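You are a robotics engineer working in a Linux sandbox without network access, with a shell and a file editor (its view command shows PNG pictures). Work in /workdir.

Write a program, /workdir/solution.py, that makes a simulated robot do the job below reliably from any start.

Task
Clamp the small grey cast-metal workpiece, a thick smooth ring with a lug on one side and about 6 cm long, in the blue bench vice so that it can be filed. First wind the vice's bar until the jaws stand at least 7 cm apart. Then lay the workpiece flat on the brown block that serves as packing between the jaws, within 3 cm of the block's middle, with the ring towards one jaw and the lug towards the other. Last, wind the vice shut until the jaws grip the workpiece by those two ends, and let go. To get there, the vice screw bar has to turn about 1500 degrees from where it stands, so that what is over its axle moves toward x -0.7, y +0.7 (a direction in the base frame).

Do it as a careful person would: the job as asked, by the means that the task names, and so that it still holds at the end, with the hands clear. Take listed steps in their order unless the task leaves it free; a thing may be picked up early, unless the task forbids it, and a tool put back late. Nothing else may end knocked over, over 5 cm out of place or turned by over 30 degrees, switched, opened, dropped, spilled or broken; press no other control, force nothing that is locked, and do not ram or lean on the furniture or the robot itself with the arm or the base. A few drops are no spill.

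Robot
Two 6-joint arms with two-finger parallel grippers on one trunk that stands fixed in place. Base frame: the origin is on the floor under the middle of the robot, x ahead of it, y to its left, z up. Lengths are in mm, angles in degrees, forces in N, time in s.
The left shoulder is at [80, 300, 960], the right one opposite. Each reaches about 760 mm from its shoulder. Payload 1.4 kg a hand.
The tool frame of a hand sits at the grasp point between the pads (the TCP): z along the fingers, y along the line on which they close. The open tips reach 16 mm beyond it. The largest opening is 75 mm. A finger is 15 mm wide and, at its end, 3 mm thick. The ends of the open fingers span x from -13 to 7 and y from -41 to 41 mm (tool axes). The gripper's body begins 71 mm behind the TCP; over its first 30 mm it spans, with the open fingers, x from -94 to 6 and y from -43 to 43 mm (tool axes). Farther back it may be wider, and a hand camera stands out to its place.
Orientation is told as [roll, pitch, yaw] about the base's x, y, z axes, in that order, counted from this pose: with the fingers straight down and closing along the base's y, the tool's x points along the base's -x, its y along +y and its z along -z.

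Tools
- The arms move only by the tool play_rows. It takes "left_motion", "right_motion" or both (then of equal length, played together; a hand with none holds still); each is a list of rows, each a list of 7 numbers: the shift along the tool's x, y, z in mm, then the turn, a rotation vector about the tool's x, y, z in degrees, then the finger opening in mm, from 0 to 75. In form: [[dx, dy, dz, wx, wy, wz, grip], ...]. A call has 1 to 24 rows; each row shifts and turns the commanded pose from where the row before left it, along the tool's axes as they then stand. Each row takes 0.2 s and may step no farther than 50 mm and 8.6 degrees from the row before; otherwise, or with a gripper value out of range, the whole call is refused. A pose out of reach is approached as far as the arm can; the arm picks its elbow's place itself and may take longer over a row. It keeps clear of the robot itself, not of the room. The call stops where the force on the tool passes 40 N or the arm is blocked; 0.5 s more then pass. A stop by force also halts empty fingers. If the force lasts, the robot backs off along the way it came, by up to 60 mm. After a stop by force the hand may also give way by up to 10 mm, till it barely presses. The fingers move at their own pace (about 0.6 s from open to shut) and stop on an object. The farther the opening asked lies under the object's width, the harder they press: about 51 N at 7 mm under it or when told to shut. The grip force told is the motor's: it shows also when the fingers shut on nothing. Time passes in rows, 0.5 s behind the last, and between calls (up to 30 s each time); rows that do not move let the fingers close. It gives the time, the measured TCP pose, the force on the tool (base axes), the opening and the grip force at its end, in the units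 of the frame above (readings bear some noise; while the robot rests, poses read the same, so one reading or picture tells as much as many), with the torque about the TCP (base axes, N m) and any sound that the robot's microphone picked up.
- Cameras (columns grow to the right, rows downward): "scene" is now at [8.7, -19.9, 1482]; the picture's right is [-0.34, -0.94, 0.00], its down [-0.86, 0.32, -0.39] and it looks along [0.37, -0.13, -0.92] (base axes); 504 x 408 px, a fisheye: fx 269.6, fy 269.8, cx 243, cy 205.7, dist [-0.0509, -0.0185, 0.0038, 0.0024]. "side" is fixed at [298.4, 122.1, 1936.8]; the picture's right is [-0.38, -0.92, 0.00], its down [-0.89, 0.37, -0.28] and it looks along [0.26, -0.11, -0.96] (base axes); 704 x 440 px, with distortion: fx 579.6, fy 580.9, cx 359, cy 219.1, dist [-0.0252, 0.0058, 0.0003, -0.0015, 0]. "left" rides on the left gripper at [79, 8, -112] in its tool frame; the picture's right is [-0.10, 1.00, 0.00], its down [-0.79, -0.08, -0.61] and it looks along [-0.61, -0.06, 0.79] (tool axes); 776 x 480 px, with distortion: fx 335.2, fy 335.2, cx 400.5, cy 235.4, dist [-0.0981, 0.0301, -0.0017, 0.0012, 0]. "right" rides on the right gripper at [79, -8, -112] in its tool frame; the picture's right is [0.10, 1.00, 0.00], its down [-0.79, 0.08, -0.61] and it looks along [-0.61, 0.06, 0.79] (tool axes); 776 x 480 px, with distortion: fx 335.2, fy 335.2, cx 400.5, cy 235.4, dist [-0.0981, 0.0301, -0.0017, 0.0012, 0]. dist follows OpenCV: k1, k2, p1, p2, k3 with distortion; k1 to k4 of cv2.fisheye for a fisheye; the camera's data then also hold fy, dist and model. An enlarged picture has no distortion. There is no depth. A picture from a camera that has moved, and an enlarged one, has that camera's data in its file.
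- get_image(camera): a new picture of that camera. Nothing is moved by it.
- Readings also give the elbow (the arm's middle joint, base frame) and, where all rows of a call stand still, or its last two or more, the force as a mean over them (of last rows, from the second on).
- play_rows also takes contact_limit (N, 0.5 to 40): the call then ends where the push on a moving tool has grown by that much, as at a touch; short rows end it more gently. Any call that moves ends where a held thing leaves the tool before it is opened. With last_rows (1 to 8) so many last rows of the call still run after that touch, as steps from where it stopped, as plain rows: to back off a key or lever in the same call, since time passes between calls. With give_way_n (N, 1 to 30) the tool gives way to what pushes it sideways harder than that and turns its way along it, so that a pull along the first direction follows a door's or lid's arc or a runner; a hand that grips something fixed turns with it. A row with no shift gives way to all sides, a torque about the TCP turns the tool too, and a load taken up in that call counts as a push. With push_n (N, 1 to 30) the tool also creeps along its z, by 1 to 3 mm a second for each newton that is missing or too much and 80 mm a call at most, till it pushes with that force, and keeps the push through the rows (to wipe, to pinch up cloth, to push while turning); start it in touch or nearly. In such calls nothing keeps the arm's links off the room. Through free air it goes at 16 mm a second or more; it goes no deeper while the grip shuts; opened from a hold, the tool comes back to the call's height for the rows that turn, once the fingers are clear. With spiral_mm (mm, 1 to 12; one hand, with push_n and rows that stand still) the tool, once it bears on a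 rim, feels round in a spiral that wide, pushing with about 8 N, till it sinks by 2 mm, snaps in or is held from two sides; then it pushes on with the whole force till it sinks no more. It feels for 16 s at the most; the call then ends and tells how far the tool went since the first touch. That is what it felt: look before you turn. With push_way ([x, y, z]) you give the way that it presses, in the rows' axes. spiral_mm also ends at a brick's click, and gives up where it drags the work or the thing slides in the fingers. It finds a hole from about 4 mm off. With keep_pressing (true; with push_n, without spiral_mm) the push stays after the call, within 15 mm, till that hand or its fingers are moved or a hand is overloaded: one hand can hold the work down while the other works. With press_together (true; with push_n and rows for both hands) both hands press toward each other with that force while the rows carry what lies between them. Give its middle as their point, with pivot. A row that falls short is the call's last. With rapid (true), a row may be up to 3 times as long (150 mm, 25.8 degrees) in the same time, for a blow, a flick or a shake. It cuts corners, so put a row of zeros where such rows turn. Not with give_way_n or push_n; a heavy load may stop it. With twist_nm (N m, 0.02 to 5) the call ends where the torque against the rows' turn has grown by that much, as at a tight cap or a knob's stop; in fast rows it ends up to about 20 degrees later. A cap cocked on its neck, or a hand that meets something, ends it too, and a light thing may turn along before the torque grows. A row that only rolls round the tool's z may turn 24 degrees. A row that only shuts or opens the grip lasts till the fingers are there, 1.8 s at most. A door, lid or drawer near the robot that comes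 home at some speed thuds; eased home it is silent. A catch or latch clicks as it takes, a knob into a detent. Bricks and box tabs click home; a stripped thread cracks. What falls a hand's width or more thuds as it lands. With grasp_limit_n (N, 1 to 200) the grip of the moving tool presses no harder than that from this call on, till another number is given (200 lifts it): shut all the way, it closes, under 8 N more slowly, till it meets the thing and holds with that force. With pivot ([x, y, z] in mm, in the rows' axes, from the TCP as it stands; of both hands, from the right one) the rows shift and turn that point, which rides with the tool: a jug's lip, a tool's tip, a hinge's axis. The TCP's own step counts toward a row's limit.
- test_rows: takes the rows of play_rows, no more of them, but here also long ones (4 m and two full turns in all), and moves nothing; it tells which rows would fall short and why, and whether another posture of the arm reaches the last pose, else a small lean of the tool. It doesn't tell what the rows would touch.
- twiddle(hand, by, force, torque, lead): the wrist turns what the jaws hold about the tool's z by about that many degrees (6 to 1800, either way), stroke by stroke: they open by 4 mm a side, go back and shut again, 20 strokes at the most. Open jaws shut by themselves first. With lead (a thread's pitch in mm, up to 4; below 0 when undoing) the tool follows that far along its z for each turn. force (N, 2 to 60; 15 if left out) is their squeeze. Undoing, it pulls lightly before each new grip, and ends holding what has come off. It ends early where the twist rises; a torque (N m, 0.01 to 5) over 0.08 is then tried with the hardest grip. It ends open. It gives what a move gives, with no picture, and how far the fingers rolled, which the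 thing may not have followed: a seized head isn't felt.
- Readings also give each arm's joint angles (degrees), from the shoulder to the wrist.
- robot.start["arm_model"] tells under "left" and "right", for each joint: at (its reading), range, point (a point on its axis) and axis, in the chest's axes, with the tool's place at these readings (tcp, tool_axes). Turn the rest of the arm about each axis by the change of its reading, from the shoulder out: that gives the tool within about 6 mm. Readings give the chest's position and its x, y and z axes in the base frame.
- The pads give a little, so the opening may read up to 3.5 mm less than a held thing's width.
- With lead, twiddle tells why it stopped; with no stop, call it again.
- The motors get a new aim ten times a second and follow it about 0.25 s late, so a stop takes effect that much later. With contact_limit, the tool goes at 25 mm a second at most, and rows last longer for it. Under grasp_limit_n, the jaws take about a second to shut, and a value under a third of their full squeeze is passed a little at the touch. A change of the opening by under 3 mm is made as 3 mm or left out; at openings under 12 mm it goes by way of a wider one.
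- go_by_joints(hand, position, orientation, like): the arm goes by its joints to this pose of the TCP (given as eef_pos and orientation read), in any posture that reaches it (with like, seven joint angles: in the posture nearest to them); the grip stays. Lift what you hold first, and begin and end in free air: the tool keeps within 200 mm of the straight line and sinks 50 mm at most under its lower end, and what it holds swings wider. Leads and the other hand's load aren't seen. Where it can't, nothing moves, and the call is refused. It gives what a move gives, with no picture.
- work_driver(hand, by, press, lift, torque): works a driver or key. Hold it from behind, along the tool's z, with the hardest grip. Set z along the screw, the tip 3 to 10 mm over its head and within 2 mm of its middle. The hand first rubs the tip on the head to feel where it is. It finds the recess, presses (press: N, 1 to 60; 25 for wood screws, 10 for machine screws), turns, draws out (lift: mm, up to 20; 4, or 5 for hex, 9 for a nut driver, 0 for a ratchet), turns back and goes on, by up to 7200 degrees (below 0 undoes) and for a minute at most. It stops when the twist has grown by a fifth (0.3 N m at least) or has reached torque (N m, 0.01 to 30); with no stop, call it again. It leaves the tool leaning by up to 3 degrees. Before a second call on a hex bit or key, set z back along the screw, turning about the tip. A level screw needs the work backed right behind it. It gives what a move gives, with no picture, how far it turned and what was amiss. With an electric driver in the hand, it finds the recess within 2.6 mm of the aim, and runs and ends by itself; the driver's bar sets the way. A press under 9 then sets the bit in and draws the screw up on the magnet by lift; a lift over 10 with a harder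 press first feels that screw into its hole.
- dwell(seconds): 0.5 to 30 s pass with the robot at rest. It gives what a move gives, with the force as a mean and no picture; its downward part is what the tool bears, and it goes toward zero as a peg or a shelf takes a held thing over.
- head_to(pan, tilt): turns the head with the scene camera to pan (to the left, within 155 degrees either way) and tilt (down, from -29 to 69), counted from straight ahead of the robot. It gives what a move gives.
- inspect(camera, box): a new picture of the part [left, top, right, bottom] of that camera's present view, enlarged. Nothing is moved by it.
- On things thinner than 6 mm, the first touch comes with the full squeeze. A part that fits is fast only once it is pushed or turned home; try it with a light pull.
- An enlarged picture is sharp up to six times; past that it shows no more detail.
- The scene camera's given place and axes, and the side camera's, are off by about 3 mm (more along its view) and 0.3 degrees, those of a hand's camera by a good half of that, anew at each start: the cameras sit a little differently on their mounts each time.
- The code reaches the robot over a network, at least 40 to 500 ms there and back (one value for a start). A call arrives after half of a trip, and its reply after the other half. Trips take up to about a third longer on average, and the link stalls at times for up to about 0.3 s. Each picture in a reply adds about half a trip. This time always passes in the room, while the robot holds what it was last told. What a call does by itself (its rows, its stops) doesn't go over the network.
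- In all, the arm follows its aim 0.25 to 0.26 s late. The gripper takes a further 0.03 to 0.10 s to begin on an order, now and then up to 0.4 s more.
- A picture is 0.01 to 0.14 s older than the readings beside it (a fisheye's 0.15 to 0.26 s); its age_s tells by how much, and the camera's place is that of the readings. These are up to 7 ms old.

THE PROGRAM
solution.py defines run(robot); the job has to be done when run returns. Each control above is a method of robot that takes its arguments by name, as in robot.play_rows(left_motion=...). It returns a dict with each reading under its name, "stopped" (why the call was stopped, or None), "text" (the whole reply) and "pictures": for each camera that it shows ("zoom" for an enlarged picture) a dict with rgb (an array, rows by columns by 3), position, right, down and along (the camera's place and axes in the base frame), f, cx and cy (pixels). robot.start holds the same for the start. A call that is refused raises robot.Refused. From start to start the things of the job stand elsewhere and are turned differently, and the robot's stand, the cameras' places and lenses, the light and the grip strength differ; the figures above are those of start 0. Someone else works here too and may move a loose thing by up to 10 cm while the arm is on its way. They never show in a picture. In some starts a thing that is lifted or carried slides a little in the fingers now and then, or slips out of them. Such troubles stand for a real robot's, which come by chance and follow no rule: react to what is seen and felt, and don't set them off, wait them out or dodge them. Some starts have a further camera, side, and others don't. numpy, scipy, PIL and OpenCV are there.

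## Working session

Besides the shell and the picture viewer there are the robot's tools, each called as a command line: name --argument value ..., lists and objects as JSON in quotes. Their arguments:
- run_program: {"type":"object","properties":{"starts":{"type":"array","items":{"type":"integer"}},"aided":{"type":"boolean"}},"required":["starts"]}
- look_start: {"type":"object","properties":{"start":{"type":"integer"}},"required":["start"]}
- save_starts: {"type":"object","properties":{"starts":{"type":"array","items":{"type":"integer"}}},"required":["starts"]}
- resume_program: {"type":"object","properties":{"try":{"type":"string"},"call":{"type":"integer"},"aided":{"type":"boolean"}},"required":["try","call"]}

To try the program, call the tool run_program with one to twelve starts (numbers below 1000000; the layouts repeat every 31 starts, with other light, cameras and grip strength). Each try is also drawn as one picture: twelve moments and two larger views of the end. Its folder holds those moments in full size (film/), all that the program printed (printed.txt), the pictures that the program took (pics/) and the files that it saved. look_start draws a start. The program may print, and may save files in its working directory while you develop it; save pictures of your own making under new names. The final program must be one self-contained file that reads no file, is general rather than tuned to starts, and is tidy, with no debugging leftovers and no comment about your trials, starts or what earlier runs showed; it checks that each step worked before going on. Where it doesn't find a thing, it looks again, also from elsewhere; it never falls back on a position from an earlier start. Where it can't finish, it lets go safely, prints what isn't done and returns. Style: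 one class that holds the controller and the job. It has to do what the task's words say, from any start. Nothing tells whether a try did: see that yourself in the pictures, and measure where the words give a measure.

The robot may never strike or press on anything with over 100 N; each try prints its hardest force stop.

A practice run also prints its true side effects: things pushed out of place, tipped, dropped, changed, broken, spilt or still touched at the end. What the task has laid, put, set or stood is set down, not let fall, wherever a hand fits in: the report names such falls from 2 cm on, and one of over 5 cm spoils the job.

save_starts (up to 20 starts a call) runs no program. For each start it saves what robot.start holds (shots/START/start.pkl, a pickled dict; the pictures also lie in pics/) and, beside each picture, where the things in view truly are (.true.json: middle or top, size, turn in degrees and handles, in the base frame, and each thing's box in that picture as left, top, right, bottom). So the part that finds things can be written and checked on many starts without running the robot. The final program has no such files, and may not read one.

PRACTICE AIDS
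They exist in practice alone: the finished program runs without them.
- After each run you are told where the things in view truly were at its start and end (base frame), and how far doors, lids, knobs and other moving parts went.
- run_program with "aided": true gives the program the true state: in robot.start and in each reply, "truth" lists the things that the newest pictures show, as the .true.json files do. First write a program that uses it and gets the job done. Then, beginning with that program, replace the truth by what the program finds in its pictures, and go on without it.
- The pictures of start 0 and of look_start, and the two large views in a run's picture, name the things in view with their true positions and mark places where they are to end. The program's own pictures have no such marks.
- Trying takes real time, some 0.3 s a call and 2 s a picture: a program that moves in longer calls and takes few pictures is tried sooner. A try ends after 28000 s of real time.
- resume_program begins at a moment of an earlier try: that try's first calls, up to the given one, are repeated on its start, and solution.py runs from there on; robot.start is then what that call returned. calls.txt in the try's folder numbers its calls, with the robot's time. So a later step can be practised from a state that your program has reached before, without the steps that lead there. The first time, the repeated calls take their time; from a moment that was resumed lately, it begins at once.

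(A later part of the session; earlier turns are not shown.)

View /workdir/v/one.png

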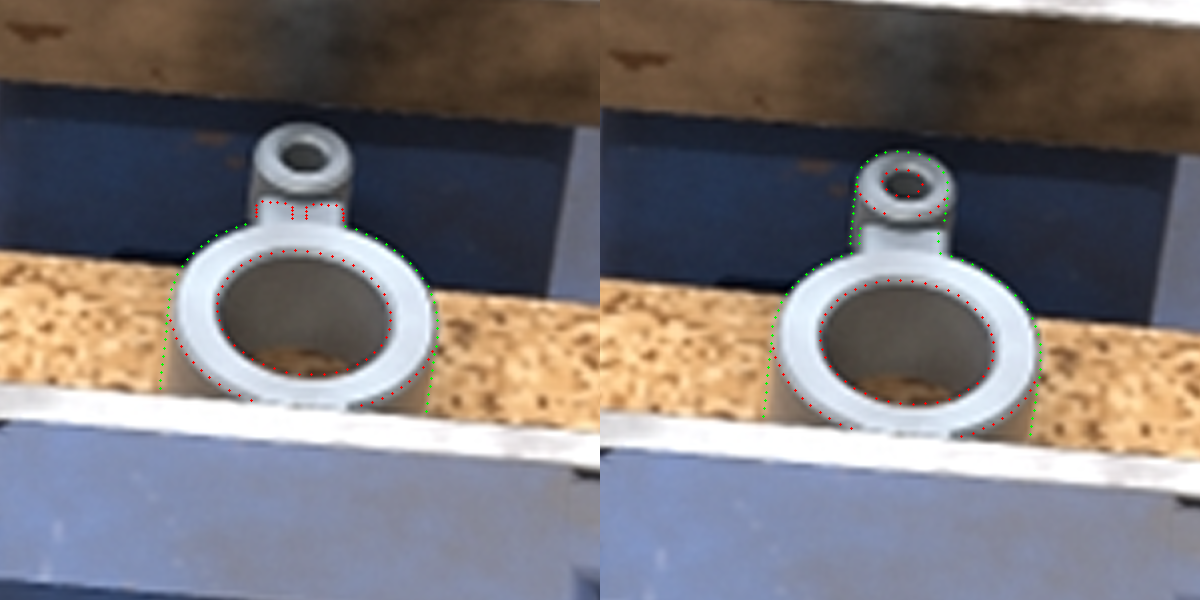

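```bash
cd /workdir && ls dev runs && wc -l dev/core.py dev/job.py && cat dev/build.sh && cat dev/core.py
```

```text
dev:
ba.pkl
ba.py
build.sh
core.py
e1.py
e2.py
ed.py
exp1.py
exp2.py
exp3.py
exp4.py
exp5.py
exp6.py
exp7.py
full.py
hook.py
job.py
kin.py
mk_set.py
mk_sight.py
mv.py
off.py
set.pkl
sight.pkl
t1.py
t2.py
t3.py
t4.py
t5.py
t6.py
t_17.py
t_blk.py
t_crank.py
t_drag.py
t_ear.py
t_err.py
t_fr.py
t_fr2.py
t_fr3.py
t_gap.py
t_geo.py
t_hand.py
t_hook.py
t_k.py
t_lay.py
t_log.py
t_meas.py
t_one.py
t_over.py
t_plan.py
t_reach.py
t_set.py
t_stand.py
t_top.py
t_yaw.py
vis.py

runs:
003_start1
004_start1
005_start0
005_start13
005_start17
005_start2
005_start32
005_start5
006_start1
007_start1
008_start23
008_start26
008_start28
008_start4
008_start7
009_start4
010_start12
010_start4
010_start9
011_start1
012_start1
012_start13
013_start0
013_start12
013_start13
013_start2
013_start3
013_start6
014_start0
014_start13
014_start2
014_start6
015_start21
015_start4
016_start0
016_start10
016_start11
016_start12
016_start3
016_start7
016_start8
016_start9
017_start17
017_start21
017_start23
017_start4
017_start5
018_start17
018_start21
018_start23
018_start4
018_start5
  736 dev/core.py
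  746 dev/job.py
 1482 total
#!/bin/bash
# build.sh            -> final file;  build.sh dev/expX.py -> with hook and that experiment's run()
cd /workdir
if [ -z "$1" ]; then cat dev/core.py dev/job.py > solution.py; else cat dev/core.py dev/job.py dev/hook.py "$1" > solution.py; fi
python3 -c "import ast;ast.parse(open('/workdir/solution.py').read())" && wc -l solution.py
"""Clamp the cast ring in the bench vice: wind open, lay the ring on the block, wind shut.

Lengths are in mm and angles in degrees. Planning is done in the vice frame: its origin lies on
the bench top under the middle of the fixed jaw's face, x runs along the screw away from the bar,
and z is up. The workpiece frame lies under the middle of the ring, with x towards the lug.
"""
import heapq
import itertools
from collections import namedtuple

import cv2
import numpy as np
from scipy.spatial import ConvexHull
from scipy.spatial.transform import Rotation

HANDS = ("left", "right")
MIRROR = {"left": -1.0, "right": 1.0}
UP = np.array([0.0, 0.0, 1.0])

# The arm. Joints: turn, shoulder, elbow, wrist pitch, wrist swing, roll (the same for both sides).
SHOULDER_OUT, UPPER_ARM, FOREARM, WRIST, ELBOW_STRAIGHT = 20.0, 264.0, 252.2, 74.0, 13.75
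WRIST_TO_TCP = np.array([44.0, 0.0, 166.4])
JOINT_LOW = np.array([-140.0, -88.0, ELBOW_STRAIGHT + 8, -88.0, -88.0, -118.0])
JOINT_HIGH = np.array([140.0, 118.0, 175.0, 88.0, 88.0, 118.0])
STIFFNESS = np.array([80.0, 80.0, 80.0, 10.0, 10.0, 10.0])  # N m per radian
PARKED = np.array([0.0, -30.0, 105.0, 70.0, 0.0, 0.0])
OPEN, AJAR = 75.0, 50.0
TIP_CORNER, PINCH_POINT = np.array([[6.5, 0.0, 16.0], [0.0, 0.0, 8.0]])

# The vice and the workpiece.
DEGREES_PER_MM = 60.0
AXLE_HEIGHT, BAR_OUT, BAR_HALF, BAR_RADIUS = 46.0, 74.5, 85.0, 4.7
BLOCK_FROM_JAW, BLOCK_TOP = 25.0, 92.0
BENCH_EDGE = -12.0
RING_RADIUS, HOLE_RADIUS, RING_HEIGHT = 17.0, 11.0, 18.0
EAR_END, LUG_END = -21.0, 41.0

# Pinching: the hand's headings and leans that are tried, and the fingertips' heights over the support.
AZIMUTHS = np.arange(0.0, 360.0, 10.0)
TILTS = np.array([10.0, 20.0, 30.0, 38.0, 45.0, 50.0, 55.0, 59.0, 63.0, 66.0, 69.0])
LIFTS, HIGH_LIFT = (4.0, 9.0), 14.0
CARRY, BLOCKED, CLUTTER_HEIGHT = 50.0, 9.0, 21.0
HOPELESS = 200.0  # a plan's cost that counts as no plan

# Dragging: how far short of the ring's middle the fingertips go into its hole.
HOOK_SHORT = 3.0

# Winding: the place on the shut fingers that pushes the bar, its circle, and the stand before it.
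CRANK_POINT, CRANK_RADIUS, CRANK_STANDOFF = np.array([-5.0, 0.0, 0.0]), 64.0, 45.0
CRANK_LEAD = 17.0
WIDE, GRIPPED = 77.0, 61.0  # the jaws' opening for loading, and with the workpiece clamped by its ends
MOST_TWIST = 0.42  # N m that the hand leans on the bar with, before it also trails
FINGER_AXIS = np.array([0.39, 0.0, 0.92])

Sighting = namedtuple("Sighting", "pose information ring lug")
Station = namedtuple("Station", "hand place azimuth tilt lift")


# ---------------------------------------------------------------------------------- geometry

def turn(vector):
    return Rotation.from_rotvec(np.array(vector, float), degrees=True).as_matrix()


def turn_about(axis, angle):
    return turn(np.multiply.outer(angle, np.eye(3)[axis]).reshape(-1, 3)).reshape(*np.shape(angle), 3, 3)


def rotation_vector(matrix):
    return Rotation.from_matrix(matrix).as_rotvec(degrees=True)


def frame(rotation=np.eye(3), position=(0.0, 0.0, 0.0)):
    """One pose matrix, or a stack of them."""
    stack = np.broadcast_shapes(np.shape(rotation)[:-2], np.shape(position)[:-1])
    pose = np.zeros((*stack, 4, 4))
    pose[..., :3, :3], pose[..., :3, 3], pose[..., 3, 3] = rotation, position, 1.0
    return pose


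def difference(pose, other):
    """The shift and the turn, in the common frame, that lead from the other pose to this one."""
    return np.concatenate([(pose - other)[:3, 3], rotation_vector(pose[:3, :3] @ other[:3, :3].T)])


def displaced(pose, six):
    return frame(turn(six[..., 3:]) @ pose[..., :3, :3], pose[..., :3, 3] + six[..., :3])


def lever_matrix(pose):
    """Takes a small move given in the pose's own frame to the same move in the outer frame."""
    rotation = pose[:3, :3]
    return np.block([[rotation, np.radians(np.cross(pose[:3, 3], rotation.T).T)], [np.zeros((3, 3)), rotation]])


def shift(vector):
    return frame(position=vector)


def small_move(six):
    return frame(turn(six[3:6]), six[:3])


def six_of(pose):
    return np.concatenate([pose[..., :3, 3], rotation_vector(pose[..., :3, :3])], axis=-1)


def inverse(pose):
    return np.linalg.inv(pose)


def apply(pose, points):
    return np.asarray(points, float) @ np.swapaxes(pose[..., :3, :3], -1, -2) + pose[..., None, :3, 3]


def unit(vectors):
    return vectors / (np.linalg.norm(vectors, axis=-1, keepdims=True) + 1e-12)


def wrap(angle, period=360.0):
    return (angle + period / 2) % period - period / 2


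def heading(vector):
    return np.degrees(np.arctan2(vector[..., 1], vector[..., 0]))


def direction(angle):
    angle = np.radians(angle)
    return np.stack([np.cos(angle), np.sin(angle), 0 * angle], axis=-1)


def flat_pose(x, y, z, yaw):
    return frame(turn_about(2, yaw), (x, y, z))


def hand_turn(azimuth, tilt, roll=0.0):
    """Fingers leaning by tilt from straight down towards azimuth, then rolled about themselves."""
    return turn_about(2, azimuth) @ turn_about(1, 180.0 - np.asarray(tilt)) @ turn_about(2, roll)


def straight(start, end, step=8.0):
    """Poses along a straight line, without the first."""
    way = difference(end, start)
    count = int(max(np.linalg.norm(way[:3]) / step, np.linalg.norm(way[3:]) / 4.0)) + 1
    return displaced(start, np.arange(1, count + 1)[:, None] / count * way)


def pinch_pose(place, azimuth, tilt, lift):
    """The tool about a ring that lies at this place, with the fingertips lift above what it lies on."""
    rotation = hand_turn(azimuth, tilt)
    height = lift - (rotation @ (TIP_CORNER - PINCH_POINT))[..., 2]
    return frame(rotation, place + np.multiply.outer(height, UP) - rotation @ PINCH_POINT)


def hook_pose(place, azimuth, tilt, roll):
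    """The shut fingertips in the hole of a ring at this place, and the slope of the edge that rests on its rim."""
    rotation, side = hand_turn(azimuth, tilt, roll), -np.sign(roll)[..., None] * np.eye(3)[1]
    rise = (rotation[..., 2, :] * unit(side / 3.0 - UP)).sum(-1)
    depth = np.clip(0.8 * rise * (HOLE_RADIUS - HOOK_SHORT), 0.0, None)
    tip = place - HOOK_SHORT * direction(azimuth) + np.multiply.outer(RING_HEIGHT - depth, UP)
    return frame(rotation, tip - (rotation @ (TIP_CORNER + 3.0 * side)[..., None])[..., 0]), np.degrees(np.arcsin(rise))


def drawn_back(pose):
    """The offset from which the empty hand comes in to this pose."""
    return 30.0 * UP - 60.0 * pose[..., :3, 2]


# -------------------------------------------------------------------------------- kinematics

def arm_points(joints):
    """Elbow, wrist pitch axis and wrist centre, from the arm's mount."""
    outward = direction(joints[..., 0])
    point, points = SHOULDER_OUT * outward, []
    leans = np.cumsum(joints[..., 1:4], axis=-1) - [0.0, ELBOW_STRAIGHT, 0.0]
    for k, length in enumerate((UPPER_ARM, FOREARM, WRIST)):
        lean = np.radians(leans[..., k, None])
        point = point + length * (np.sin(lean) * outward + np.cos(lean) * [0.0, 0.0, 1.0])
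        points.append(point)
    return points


def forward(joints):
    """The tool's pose from the arm's mount."""
    rotation = (turn_about(2, joints[..., 0]) @ turn_about(1, joints[..., 1:4].sum(-1))
                @ turn_about(0, joints[..., 4]) @ turn_about(2, joints[..., 5]))
    return frame(rotation, arm_points(joints)[2] + rotation @ WRIST_TO_TCP)


def backward(pose):
    """Joints for a tool pose from the arm's mount; out of reach gives the arm at full stretch towards it."""
    wrist = pose[..., :3, 3] - pose[..., :3, :3] @ WRIST_TO_TCP
    azimuth = heading(wrist)
    rest = turn_about(2, -azimuth) @ pose[..., :3, :3]
    pitch = np.arctan2(rest[..., 0, 2], rest[..., 2, 2]) % (2 * np.pi)
    out = np.hypot(wrist[..., 0], wrist[..., 1]) - SHOULDER_OUT - WRIST * np.sin(pitch)
    up = wrist[..., 2] - WRIST * np.cos(pitch)
    bend = np.arccos(np.clip((out**2 + up**2 - UPPER_ARM**2 - FOREARM**2) / (2 * UPPER_ARM * FOREARM), -1, 1))
    bend = np.maximum(bend, np.radians(JOINT_LOW[2] - ELBOW_STRAIGHT))
    shoulder = np.arctan2(out, up) - np.arctan2(FOREARM * np.sin(bend), UPPER_ARM + FOREARM * np.cos(bend))
    elbow = bend + np.radians(ELBOW_STRAIGHT)
    swing = -np.arcsin(np.clip(rest[..., 1, 2], -1, 1))
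    roll = np.arctan2(rest[..., 1, 0], rest[..., 1, 1])
    return np.degrees(np.stack([np.radians(azimuth), shoulder, elbow, pitch - shoulder - elbow, swing, roll], -1))


def joint_room(joints):
    """How far the tightest joint is from its end; negative where the pose can't be taken."""
    return np.minimum(joints - JOINT_LOW, JOINT_HIGH - joints).min(-1)


# ------------------------------------------------------------------------------------ shapes

def corners(*spans):
    return np.array(list(itertools.product(*spans)), float)


def circle(radius, count):
    return radius * direction((np.arange(count) + 0.5) * 360.0 / count)


def extruded(profile, half_width):
    return np.array([(x, side * half_width, z) for x, z in profile for side in (-1, 1)], float)


def cylinder(radius, low, high, x=0.0, count=24):
    return np.vstack([circle(radius, count) + (x, 0.0, z) for z in (low, high)])


def solid(points, stuff, part, rounding=0.0):
    """A convex piece: the hull of the points, grown by the rounding."""
    hull = ConvexHull(points)
    faces = hull.equations
    edges = [(*np.delete(simplex, k), f, g)
             for f, (simplex, neighbours) in enumerate(zip(hull.simplices, hull.neighbors))
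             for k, g in enumerate(neighbours) if f < g and faces[f, :3] @ faces[g, :3] < 0.9999]
    planes = np.unique(faces.round(5), axis=0) - [0.0, 0.0, 0.0, rounding]
    return dict(points=points, faces=faces, planes=planes, edges=np.array(edges),
                stuff=stuff, part=part, rounding=rounding)


def placed(pieces, pose):
    back = inverse(pose)
    return [dict(piece, points=apply(pose, piece["points"]), faces=piece["faces"] @ back,
                 planes=piece["planes"] @ back) for piece in pieces]


def vice_halves():
    """The fixed half, and the moving half with the block that rides on it, as they stand with the jaws shut."""
    plate = corners((0, 8.2), (-70.5, 70.5), (99, 125))
    jaw = corners((10.7, 23.5), (-68.3, 68.3), (101.3, 123.8))
    rim = circle(18.5, 16)
    rim = rim + np.c_[np.where(rim[:, 0] > 0, 100.9, 13.1), np.sign(rim[:, 1]) * 63.8, np.zeros(16)]
    fixed = [solid(plate, "steel", "vice"), solid(jaw, "blue", "vice", 2.5),
             solid(corners((13.4, 112.7), (-37.2, 37.2), (5, 66.6)), "blue", "vice", 2.5),
             solid(extruded([(13.4, 64), (48, 64), (36.1, 123.6), (13.4, 123.6)], 37.2), "blue", "vice", 2.5),
             solid(np.vstack([rim + (0, 0, 2.5), rim + (0, 0, 11.5)]), "blue", "vice", 2.5)]
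    hub = cylinder(14.5, 56, 85, count=16)[:, ::-1] + (0, 0, AXLE_HEIGHT)
    lower = extruded([(11.1, 33.5), (53.4, 33.5), (53.4, 69.2), (39.7, 95.7), (11.1, 95.7)], 34.7)
    upper = extruded([(11.1, 90.7), (39.7, 95.7), (32.3, 123.2), (11.1, 123.2)], 34.7)
    moving = [solid(points * (-1, 1, 1), stuff, "jaw", rounding) for points, stuff, rounding in (
        (plate, "steel", 0.0), (jaw, "blue", 2.5), (lower, "blue", 2.5), (upper, "blue", 2.5),
        (hub, "steel", 0.0), (corners((-90, 12), (-17, 17), (30, 62)), "steel", 0.0))]
    block = corners(BLOCK_FROM_JAW + np.array([-28, 28]), (-52, 52), (65, BLOCK_TOP - 3))
    return fixed, moving + [solid(block, "cork", "block", 3.0)]


FIXED_HALF, MOVING_HALF = vice_halves()
BAR = [solid(corners((-0.1, 0.1), (-0.1, 0.1), (5 - BAR_HALF, BAR_HALF - 5)), "steel", "bar", BAR_RADIUS)]
BENCH = [solid(corners((BENCH_EDGE, 900), (-190, 1500), (-900, 0)), "wood", "bench")]
WORKPIECE = [solid(cylinder(RING_RADIUS - 0.6, 0.6, RING_HEIGHT - 0.8), "cast", "ring", 0.7),
             solid(corners((15, 31), (-4.5, 4.5), (0.6, 7.4)), "cast", "lug", 0.6),
             solid(cylinder(5.5, 0.6, 11.6, x=35.0, count=12), "cast", "lug", 0.6),
             solid(corners((EAR_END + 0.6, -15), (-5, 5), (1, 17)), "cast", "ears", 0.6)]
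WORKPIECE_POINTS = np.vstack([piece["points"] for piece in WORKPIECE])
WORKPIECE_BALLS = np.array([(0, 0, 9, 20), (25, 0, 4, 7), (35, 0, 6, 8)], float)


def spoke(angle):
    """The direction of the bar at this angle, which counts from upright towards +y, the way that opens."""
    return direction(90.0 - angle)[..., (2, 0, 1)]


def hub_at(gap):
    return np.array([-gap - BAR_OUT, 0.0, AXLE_HEIGHT])


def vice_pieces(gap, bar=None):
    pieces = FIXED_HALF + placed(MOVING_HALF, shift((-gap, 0.0, 0.0)))
    return pieces if bar is None else pieces + placed(BAR, frame(turn_about(0, -bar), hub_at(gap)))


def distance_to(pieces, points):
    """Distance of each point from the nearest piece: negative inside, on the safe side at corners."""
    columns = np.ascontiguousarray(points.reshape(-1, 3).T, np.float32)
    nearest = np.full(columns.shape[1], 1e3, np.float32)
    for piece in pieces:
        planes = piece["planes"].astype(np.float32)
        np.minimum(nearest, (planes[:, :3] @ columns + planes[:, 3:]).max(0), out=nearest)
    return nearest.reshape(points.shape[:-1])


def finger_section(z):
    """Back edge (tool x) and thickness of a finger at this tool z."""
    return np.interp(-z, (-16, -4, 16, 31, 44), (-5, -15, -32, -55, -93)), 3.0 + (16.0 - z) / 3.0


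def carriage(opening, side):
    return corners((-94, -35), side * (opening / 2 + np.array([0, 42])), (-52, -75))


def hand_balls(hand, opening):
    """The hand as balls in the tool frame: x, y, z, radius. The fingertips may come nearer to things than the rest."""
< truncated lines 435-584 >
...s, normals, parts, walled = WORKPIECE_RIMS
    points, normals = apply(pose, points), normals @ pose[:3, :3].T
    sight = unit(points - eye)
    shown = first_hit(pieces, eye, points + pose[:3, 2] * 1.5)[0] > -1.0
    across = unit(np.cross(np.cross(pose[:3, 2], normals), sight))
    across *= np.sign((across * normals).sum(1))[:, None]
    rims = dict(point=points, normal=across, layer=np.ones(len(points), int), part=parts)
    return joined(pick(edges, np.isin(edges["part"], ("ring", "lug"))),
                  pick(rims, shown & ~(walled & ((normals * sight).sum(1) > -0.1))))


def seen_from(view, camera, edges):
    """The edges that the view shows, with their pixels and their normals in the picture."""
    back = inverse(camera)
    edges = pick(edges, in_sight(view, apply(back, edges["point"])))
    pixels = project(view, apply(back, edges["point"]))
    beside = project(view, apply(back, edges["point"] + 0.2 * edges["normal"]))
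    return dict(edges, pixel=pixels, across=unit(beside - pixels))


def slopes(view, blur):
    """For both layers, the way downhill at each pixel, nearly of length one on a clear edge."""
    smooth = cv2.GaussianBlur(view["layers"][..., :2], (0, 0), blur)
    slope = -np.stack(np.gradient(smooth, axis=(1, 0)), -1)
    slope /= np.linalg.norm(slope, axis=-1, keepdims=True) + 0.012 / blur
    return slope.reshape(*smooth.shape[:2], 4).astype(np.float32)


def agreement(field, edges, offsets):
    """How well the picture's slopes agree with the edges when these are moved by each pixel offset."""
    weights = (np.eye(2)[edges["layer"]][:, :, None] * edges["across"][:, None]).reshape(-1, 4)
    scores = [np.einsum("onk,nk->o", sample(field, edges["pixel"] + some[:, None]), weights)
              for some in np.array_split(offsets, len(offsets) // 4000 + 1)]
    return np.concatenate(scores) / len(weights)


def pixel_grid(reach, step):
    span = np.arange(-int(reach / step), int(reach / step) + 1) * step
    return corners(span, span)


def fit_edges(view, edges, model, spread, reaches):
    """Least-squares fit of model(x), the edges' points in the camera's frame, to the picture.

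    x starts at zero with the covariance spread; reaches are the search widths in pixels. Gives
    x, the information matrix of the picture alone, and for each edge point whether it was found.
    """
    prior = np.linalg.inv(spread)
    x, rows = np.zeros(len(prior)), np.arange(len(edges["layer"]))
    for reach in reaches:
        points = model(x)
        pixels, pixel_size = project(view, points), np.median(points[:, 2]) / view["f"]
        steps = np.arange(-reach - 1.5, reach + 1.6, 0.5)
        profile = sample(view["layers"], pixels[:, None] + steps[:, None] * edges["across"][:, None])
        drop, steps = profile[:, :-4] - profile[:, 4:], steps[2:-2]
        strength, plain = drop[rows, :, edges["layer"]], drop[rows, :, edges["layer"] + 2]
        best = np.argmax(strength * np.exp(-0.5 * (steps / reach) ** 2), axis=1)
        plain = plain * (np.abs(steps - steps[best][:, None]) <= 2.5)
        peak = np.maximum(plain - 0.5 * plain.max(1, keepdims=True), 0) + 1e-9
        offset = (peak * steps).sum(1) / peak.sum(1)
        strength = strength[rows, best] * (plain.max(1) > 0)
        noise = np.hypot(0.7, 0.6 / pixel_size)
        weight = np.clip((strength - 0.003) / 0.015, 0, 1) / (1 + (3 * offset / reach) ** 2) / (3 * noise) ** 2
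        slope = np.stack([((project(view, model(x + 1e-3 * axis)) - pixels) * edges["across"]).sum(1) / 1e-3
                          for axis in np.eye(len(x))], axis=1)
        information = slope.T @ (slope * weight[:, None])
        x = x + np.linalg.solve(information + prior, slope.T @ (weight * offset) - prior @ x)
    return x, information, (strength > 0.005) & (np.abs(offset) < 1.5 * noise)


def narrowing(widest, narrowest=2.5):
    return np.geomspace(max(widest, narrowest), narrowest, 6)


def variances(*sigmas):
    return np.diag(np.square(np.array(sigmas, float)))


LYING = variances(3, 3, 0.01, 0.01, 0.01, 6)


def top_view(view, camera, middle, half, step, height):
    """The picture's layers laid out on a level square about the middle, and the points of that square."""
    span = np.arange(-half, half + 0.1, step)
    points = np.stack([*np.meshgrid(middle[0] + span, middle[1] + span), np.full((len(span),) * 2, height)], -1)
    local = apply(inverse(camera), points)
    return sample(view["layers"], project(view, local)), points, in_sight(view, local)


def ray_through(view, pixel):
    """The unit ray of a pixel, in the camera's frame."""
    ray = np.array([0.0, 0.0, 1.0])
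    for _ in range(30):
        ray[:2] += (pixel - project(view, 1e3 * ray)) / view["f"]
    return unit(ray)


def vice_candidates(view):
    """Pixels in the middle of brown patches that have strong blue on all sides, the best first."""
    rgb = cv2.GaussianBlur(view["rgb"].astype(np.float32), (0, 0), 0.7)
    red, green, blue = np.moveaxis(rgb, -1, 0)
    tint = view["layers"][..., 0] - np.median(view["layers"][..., 0])
    brown = ((tint < -0.06) & (green > 0.55 * red) & (green > 1.15 * blue)).astype(np.float32)
    strong_blue = (tint > 0.09).astype(np.float32)
    score = cv2.GaussianBlur(strong_blue, (0, 0), view["f"] / 25) * (0.03 + cv2.GaussianBlur(brown, (0, 0), view["f"] / 60))
    pixels = []
    while len(pixels) < 3 and score.max() > 0.002:
        pixels.append(np.array(cv2.minMaxLoc(score)[3], float))
        cv2.circle(score, tuple(int(value) for value in pixels[-1]), int(view["f"] / 8), 0.0, -1)
    return pixels


def fit_vice(view, camera, gap, bar, loose):
    """Refine the camera's pose in the vice frame and the jaws' opening; also gives the share of edges found."""
    spread = variances(20, 20, 20, 0.4, 0.4, 8, 10) if loose else variances(1, 1, 1, 0.1, 0.1, 0.2, 4)
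    for widest in (0.012 * view["f"], 4.0) if loose else (0.005 * view["f"], 3.0):
        edges = seen_from(view, camera, outline(vice_pieces(gap, bar), camera[:3, 3]))
        edges = pick(edges, edges["part"] != "bar")
        if len(edges["part"]) < 60:
            return camera, gap, 0.0
        slide = np.outer(edges["part"] != "vice", (-1.0, 0.0, 0.0))
        back = inverse(camera)
        x, _, found = fit_edges(view, edges, lambda x: apply(back @ small_move(x), edges["point"] + x[6] * slide),
                                spread, narrowing(widest))
        camera, gap = inverse(small_move(x)) @ camera, gap + x[6]
    return camera, gap, found.mean()


def search_vice(view):
    """The vice near the middle of an enlarged picture: camera pose in its frame, opening, share of edges found."""
    camera = camera_pose(view)
    size = np.array(view["hidden"].shape[::-1])
    ray = camera[:3, :3] @ ray_through(view, size / 2)
    blur = view["f"] / 300
    field, offsets, guesses = slopes(view, blur), pixel_grid(0.2 * size[0], 1.5 * blur), []
    for yaw, height in itertools.product(heading(ray) + np.arange(-100, 101, 8), (760.0, 830.0, 900.0, 970.0)):
        block = camera[:3, 3] + ray * (height + BLOCK_TOP - camera[2, 3]) / ray[2]
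        vice = frame(turn_about(2, yaw), block) @ shift((55.0 - BLOCK_FROM_JAW, 0.0, -BLOCK_TOP))
        local = inverse(vice) @ camera
        edges = seen_from(view, local, outline(vice_pieces(55.0), local[:3, 3], 7.0))
        if len(edges["part"]) > 40:
            scores = agreement(field, edges, offsets)
            depth = np.linalg.norm(block - camera[:3, 3]) * (ray @ camera[:3, 2])
            moved = np.append(offsets[scores.argmax()], 0.0) * depth / view["f"]
            guesses.append((scores.max(), local @ shift(-moved)))
    guesses.sort(key=lambda guess: -guess[0])
    fits = [fit_vice(view, local, 55.0, None, True) for _, local in guesses[:4]]
    camera, gap, _ = max(fits, key=lambda fit: fit[2], default=(camera, 55.0, 0.0))
    fits = [fit_vice(view, camera @ shift((0.0, down, 0.0)), gap + wider, None, True)
            for wider, down in itertools.product((-6.0, 0.0, 6.0, 14.0), (-3.0, 3.0))]
    return max(fits, key=lambda fit: fit[2])


def find_bar(view, camera, gap):
    """The bar's angle, and by how much it stands out from any other angle."""
    angles, eye, back = np.arange(0.0, 180.0, 1.5), camera[:3, 3], inverse(camera)
    spokes = spoke(angles)
    along = np.concatenate([np.arange(-76.0, -19, 3), np.arange(22.0, 77, 3)])
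    middle = hub_at(gap) + along[:, None] * spokes[:, None]
    across = unit(np.cross(spokes[:, None], middle - eye))
    score = np.zeros(middle.shape[:2])
    for side in (-1, 1):
        inner, outer = (sample(view["layers"], project(view, apply(back, middle + across * side * offset)))
                        for offset in (BAR_RADIUS - 1.7, BAR_RADIUS + 1.7))
        step = np.linalg.norm((inner - outer)[..., :2], axis=-1)
        score += step / (step + 0.03)
    free = first_hit(vice_pieces(gap), eye, middle.reshape(-1, 3))[0].reshape(score.shape) > 0
    free &= in_sight(view, apply(back, middle))
    score = ((score * free).sum(1) + 8 * np.median(score)) / (free.sum(1) + 8)
    best = angles[score.argmax()]
    return best, score.max() - score[np.abs(wrap(angles - best, 180.0)) > 15].max()


def fit_hand_camera(view, camera, spread, pieces):
    """The hand camera's pose in the vice frame, the picture's information on it, and the share of edges found."""
    edges = outline(pieces, camera[:3, 3], 2.0)
    edges = pick(edges, np.isin(edges["part"], ("vice", "jaw", "block")))
    sigma = np.sqrt(np.diag(spread))
    distance = np.linalg.norm(edges["point"] - camera[:3, 3], axis=1).mean()
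    reach = np.clip(2.5 * view["f"] * (sigma[:2].max() / distance + np.radians(sigma[3:5].max())), 12, 70)
    blur = max(1.5, reach / 25)
    field, offsets, guesses = slopes(view, blur), pixel_grid(reach, blur), []
    for roll in (-6, -3, 0, 3, 6) if sigma[5] > 1.2 else (0,):
        rolled = camera @ frame(turn_about(2, roll))
        seen = seen_from(view, rolled, pick(edges, slice(None, None, 2)))
        if len(seen["part"]) > 25:
            scores, middle = agreement(field, seen, offsets), seen["pixel"].mean(0)
            swing = np.cross(ray_through(view, middle + offsets[scores.argmax()]), ray_through(view, middle))
            guesses.append((scores.max(), rolled @ frame(turn(np.degrees(swing)))))
    if not guesses:
        return camera, np.zeros((6, 6)), 0.0
    camera = max(guesses, key=lambda guess: guess[0])[1]
    for widest in (max(6.0, reach / 4), 5.0):
        edges = seen_from(view, camera, outline(pieces, camera[:3, 3], 2.0))
        edges = pick(edges, np.isin(edges["part"], ("vice", "jaw", "block")))
        if len(edges["part"]) < 50:
            return camera, np.zeros((6, 6)), 0.0
        back = inverse(camera)
        x, information, found = fit_edges(view, edges, lambda x: apply(inverse(small_move(x)) @ back, edges["point"]),
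                                          variances(15, 15, 15, 4, 4, 4), narrowing(widest))
        camera = camera @ small_move(x)
    return camera, information, found.mean()


def ring_candidates(view, camera, middle, half, floor, count):
    """The places on a level square where the picture looks most like the ring's top face."""
    step = 1.2
    layers, points, visible = top_view(view, camera, middle, half, step, floor + RING_HEIGHT)
    field = slopes(dict(layers=layers), 1.2) * visible[..., None]
    span = np.arange(-16, 17) * step
    spokes = np.dstack(np.meshgrid(span, span))
    radius = np.linalg.norm(spokes, axis=2)
    outer, inner = (np.exp(-0.5 * ((radius - rim) / step) ** 2) for rim in (RING_RADIUS, HOLE_RADIUS))
    kernel = np.dstack([unit(spokes) * outer[..., None], unit(spokes) * (0.6 * outer - 1.5 * inner)[..., None]])
    score = sum(cv2.filter2D(np.float32(field[..., k]), -1, np.float32(kernel[..., k])) for k in range(4))
    places = []
    for _ in range(count):
        column, row = cv2.minMaxLoc(score)[3]
        places.append(points[row, column] - (0.0, 0.0, RING_HEIGHT))
        cv2.circle(score, (column, row), 14, -1e3, -1)
    return places


def fit_workpiece(view, camera, pose, spread, widest, others):
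    """Refine the workpiece's pose; gives it with the picture's information and the shares of edges found."""
    for reach in (widest, 3.0):
        edges = seen_from(view, camera, workpiece_edges(pose, camera[:3, 3], others))
        if (edges["part"] == "ring").sum() < 25:
            return Sighting(pose, np.zeros((6, 6)), 0.0, 0.0)
        own, onward = apply(inverse(pose), edges["point"]), inverse(camera) @ pose
        x, information, found = fit_edges(view, edges, lambda x: apply(onward @ small_move(x), own), spread,
                                          narrowing(reach))
        pose = pose @ small_move(x)
    ring = edges["part"] == "ring"
    return Sighting(pose, information, found[ring].mean(), found[~ring].sum() / max((~ring).sum(), 20))


def best_of(sightings, pose):
    return max(sightings, key=lambda seen: seen.ring + 0.5 * seen.lug, default=Sighting(pose, np.zeros((6, 6)), 0.0, 0.0))


def track_workpiece(view, camera, pose, reach, spread, others):
    """The workpiece within reach mm of this pose across the line of sight."""
    edges = seen_from(view, camera, workpiece_edges(pose, camera[:3, 3], others))
    if len(edges["part"]) < 25:
        return best_of([], pose)
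    pixel_size = apply(inverse(camera), [pose[:3, 3]])[0, 2] / view["f"]
    blur = max(1.3, 0.7 / pixel_size)
    offsets = pixel_grid(reach / pixel_size, blur)
    offset = offsets[agreement(slopes(view, blur), edges, offsets).argmax()]
    return fit_workpiece(view, camera, shift(camera[:3, :2] @ offset * pixel_size) @ pose, spread, 4 * blur, others)


def search_workpiece(view, camera, place, others):
    """The workpiece lying flat, turned any way, with its ring near this place."""
    eye, field = camera[:3, 3], slopes(view, 1.3)
    edges = seen_from(view, camera, workpiece_edges(shift(place), eye, others))
    edges = pick(edges, edges["part"] == "ring")
    if len(edges["part"]) < 25:
        return best_of([], shift(place))
    nearby = place + np.c_[pixel_grid(4.0, 0.5), np.zeros(17 * 17)]
    pixels = project(view, apply(inverse(camera), np.vstack([place, nearby])))
    place = nearby[agreement(field, edges, pixels[1:] - pixels[0]).argmax()]
    guesses = []
    for yaw in np.arange(0.0, 360.0, 6.0):
        pose = flat_pose(*place, yaw)
        edges = seen_from(view, camera, workpiece_edges(pose, eye, others))
        edges = pick(edges, edges["part"] != "ring")
        count = len(edges["part"])
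        if count and distance_to(others, apply(pose, WORKPIECE_POINTS)).min() > -3.0:
            guesses.append((agreement(field, edges, pixel_grid(1.0, 1.0)).max() * count / (count + 25), pose))
    guesses.sort(key=lambda guess: -guess[0])
    return best_of([fit_workpiece(view, camera, pose, LYING, 4.0, others) for _, pose in guesses[:3]], shift(place))
```

```bash
cd /workdir && sed -n 275,435p dev/core.py
```

```text
             solid(corners((EAR_END + 0.6, -15), (-5, 5), (1, 17)), "cast", "ears", 0.6)]
WORKPIECE_POINTS = np.vstack([piece["points"] for piece in WORKPIECE])
WORKPIECE_BALLS = np.array([(0, 0, 9, 20), (25, 0, 4, 7), (35, 0, 6, 8)], float)


def spoke(angle):
    """The direction of the bar at this angle, which counts from upright towards +y, the way that opens."""
    return direction(90.0 - angle)[..., (2, 0, 1)]


def hub_at(gap):
    return np.array([-gap - BAR_OUT, 0.0, AXLE_HEIGHT])


def vice_pieces(gap, bar=None):
    pieces = FIXED_HALF + placed(MOVING_HALF, shift((-gap, 0.0, 0.0)))
    return pieces if bar is None else pieces + placed(BAR, frame(turn_about(0, -bar), hub_at(gap)))


def distance_to(pieces, points):
    """Distance of each point from the nearest piece: negative inside, on the safe side at corners."""
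    columns = np.ascontiguousarray(points.reshape(-1, 3).T, np.float32)
    nearest = np.full(columns.shape[1], 1e3, np.float32)
    for piece in pieces:
        planes = piece["planes"].astype(np.float32)
        np.minimum(nearest, (planes[:, :3] @ columns + planes[:, 3:]).max(0), out=nearest)
    return nearest.reshape(points.shape[:-1])


def finger_section(z):
    """Back edge (tool x) and thickness of a finger at this tool z."""
    return np.interp(-z, (-16, -4, 16, 31, 44), (-5, -15, -32, -55, -93)), 3.0 + (16.0 - z) / 3.0


def carriage(opening, side):
    return corners((-94, -35), side * (opening / 2 + np.array([0, 42])), (-52, -75))


def hand_balls(hand, opening):
    """The hand as balls in the tool frame: x, y, z, radius. The fingertips may come nearer to things than the rest."""
    balls = []
    for z in (16, 10, 4, -4, -12, -21, -31, -44, -56):
        back, thickness = finger_section(z)
        for x in np.linspace(back, 6.5, 2 + int(-back / 18)):
            balls += [(x, side * (opening / 2 + y), z, np.interp(z, (-40, 10), (0, -3)))
                      for side in (-1, 1) for y in (0, thickness)]
    body = [corners((-94, -60, -27, 7), (-43, -14, 14, 43), (-62, -88)), carriage(opening, 1), carriage(opening, -1)]
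    balls += [(*point, 0) for point in np.vstack(body)]
    balls += [(-44, 0, -105, 32), (-44, 0, -135, 32), (-44, 0, -166, 60), (-88, 0, -100, 18)]
    balls += [(x, 0, -128, 7) for x in (5, 25, 45, 62)] + [(85.5, -8 * MIRROR[hand], -120.5, 13)]
    return np.array(balls, float)


def hand_hulls(opening):
    """Point sets whose hulls cover the fingers and the gripper's body, in the tool frame."""
    hulls = [corners((-95, 8), (-44, 44), (-92, -56)), carriage(opening, 1), carriage(opening, -1)]
    for side, levels in itertools.product((-1, 1), ((16, -16), (-16, -31), (-31, -44, -66))):
        hulls.append(np.vstack([corners((finger_section(z)[0], 7),
                                        side * (opening / 2 + np.array([0, finger_section(z)[1]])), (z,))
                                for z in levels]))
    return hulls


# ------------------------------------------------------------------------------------ vision

def camera_pose(picture):
    left, _, right = np.linalg.svd(np.array([picture["right"], picture["down"], picture["along"]]).T)
    return frame(left @ right, picture["position"])


def project(picture, points):
    """Pixels of points given in the camera's frame."""
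    depth = np.maximum(points[..., 2], 1.0)
    x, y = points[..., 0] / depth, points[..., 1] / depth
    square, k = x * x + y * y, picture.get("dist")
    if picture.get("model") == "fisheye":
        angle = np.arctan(np.sqrt(square))
        scale = angle * np.polyval([*k[3::-1], 1.0], angle**2) / np.sqrt(square + 1e-12)
        x, y = x * scale, y * scale
    elif k is not None:
        square = np.minimum(square, 4.0)
        scale = np.polyval([k[4], k[1], k[0], 1.0], square)
        x, y = (x * scale + 2 * k[2] * x * y + k[3] * (square + 2 * x * x),
                y * scale + k[2] * (square + 2 * y * y) + 2 * k[3] * x * y)
    return np.stack([picture["f"] * x + picture["cx"], picture.get("fy", picture["f"]) * y + picture["cy"]], -1)


def sample(image, pixels):
    pixels = pixels.astype(np.float32)
    return cv2.remap(image, pixels[..., 0], pixels[..., 1], cv2.INTER_LINEAR, borderMode=cv2.BORDER_REPLICATE)


def view_of(picture):
    """The picture with its layers: relative blueness and brightness, then both as they are."""
    rgb = cv2.GaussianBlur(picture["rgb"].astype(np.float32), (0, 0), 0.8)
    light, blue = rgb.sum(2) + 30.0, rgb[..., 2] - rgb[..., 0]
    layers = np.dstack([blue / light, 0.15 * np.log(light), blue, light]).astype(np.float32)
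    return dict(picture, layers=layers, hidden=np.zeros(light.shape, np.uint8))


def hide(view, hulls, margin):
    """Mark what lies behind these point sets (camera frame) as not to be looked at."""
    cover = np.zeros_like(view["hidden"])
    for hull in hulls:
        if hull[:, 2].min() > 5:
            cv2.fillConvexPoly(cover, cv2.convexHull(project(view, hull).astype(np.int32)), 1)
    size = 2 * int(margin * view["f"]) + 1
    view["hidden"] |= cv2.dilate(cover, np.ones((size, size), np.uint8))


def in_sight(view, points):
    pixels = project(view, points)
    size = np.array(view["hidden"].shape[::-1])
    inside = (points[..., 2] > 20) & (pixels > 3).all(-1) & (pixels < size - 4).all(-1)
    pixels = np.clip(pixels, 0, size - 1).astype(int)
    return inside & (view["hidden"][pixels[..., 1], pixels[..., 0]] == 0)


def first_hit(pieces, eye, points):
    """Along the rays from the eye through the points: depth of the first piece past the point, and its number."""
    rays = points - eye
    nearest, which = np.full(len(rays), np.inf), np.full(len(rays), -1)
    for number, piece in enumerate(pieces):
        planes = piece["planes"]
        slope = planes[:, :3] @ rays.T
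        slope[np.abs(slope) < 1e-9] = 1e-9
        cut = -(planes[:, :3] @ eye + planes[:, 3])[:, None] / slope
        enter, leave = np.where(slope < 0, cut, -np.inf).max(0), np.where(slope > 0, cut, np.inf).min(0)
        hit = (enter < leave) & (enter > 0) & (enter < nearest)
        nearest[hit], which[hit] = enter[hit], number
    return (nearest - 1) * np.linalg.norm(rays, axis=1), which


def pick(edges, keep):
    return {name: values[keep] for name, values in edges.items()}


def joined(*sets):
    return {name: np.concatenate([edges[name] for edges in sets]) for name in sets[0]}


def outline(pieces, eye, step=2.5):
    """Visible points on the pieces' outlines, with normals that point to the less blue side."""
    points, normals, owners = [], [], []
    for number, piece in enumerate(pieces):
        front = piece["faces"][:, :3] @ eye + piece["faces"][:, 3] > 0
        edges = piece["edges"][front[piece["edges"][:, 2]] != front[piece["edges"][:, 3]]]
        start, way = piece["points"][edges[:, 0]], np.diff(piece["points"][edges[:, :2]], axis=1)[:, 0]
        normal = unit(np.cross(way, start - eye))
        normal *= np.sign(((start - piece["points"].mean(0)) * normal).sum(1))[:, None]
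        counts = (np.linalg.norm(way, axis=1) / step + 0.7).astype(int)
        edge = np.repeat(np.arange(len(edges)), counts)
        part = (np.arange(len(edge)) - (np.cumsum(counts) - counts)[edge] + 0.5) / counts[edge]
        points.append(start[edge] + part[:, None] * way[edge] + normal[edge] * piece["rounding"])
        normals.append(normal[edge])
        owners.append(np.full(len(edge), number))
    points, normals, owners = np.vstack(points), np.vstack(normals), np.concatenate(owners)
    rounding = np.array([piece["rounding"] for piece in pieces])[owners]
    inner = first_hit(pieces, eye, points - normals)[1]
    depth, outer = first_hit(pieces, eye, points + normals * (1.0 + 0.45 * rounding[:, None]))
    ranks = {"blue": 2, "cast": 1, "steel": 0, "wood": 0, "cork": -1}
```

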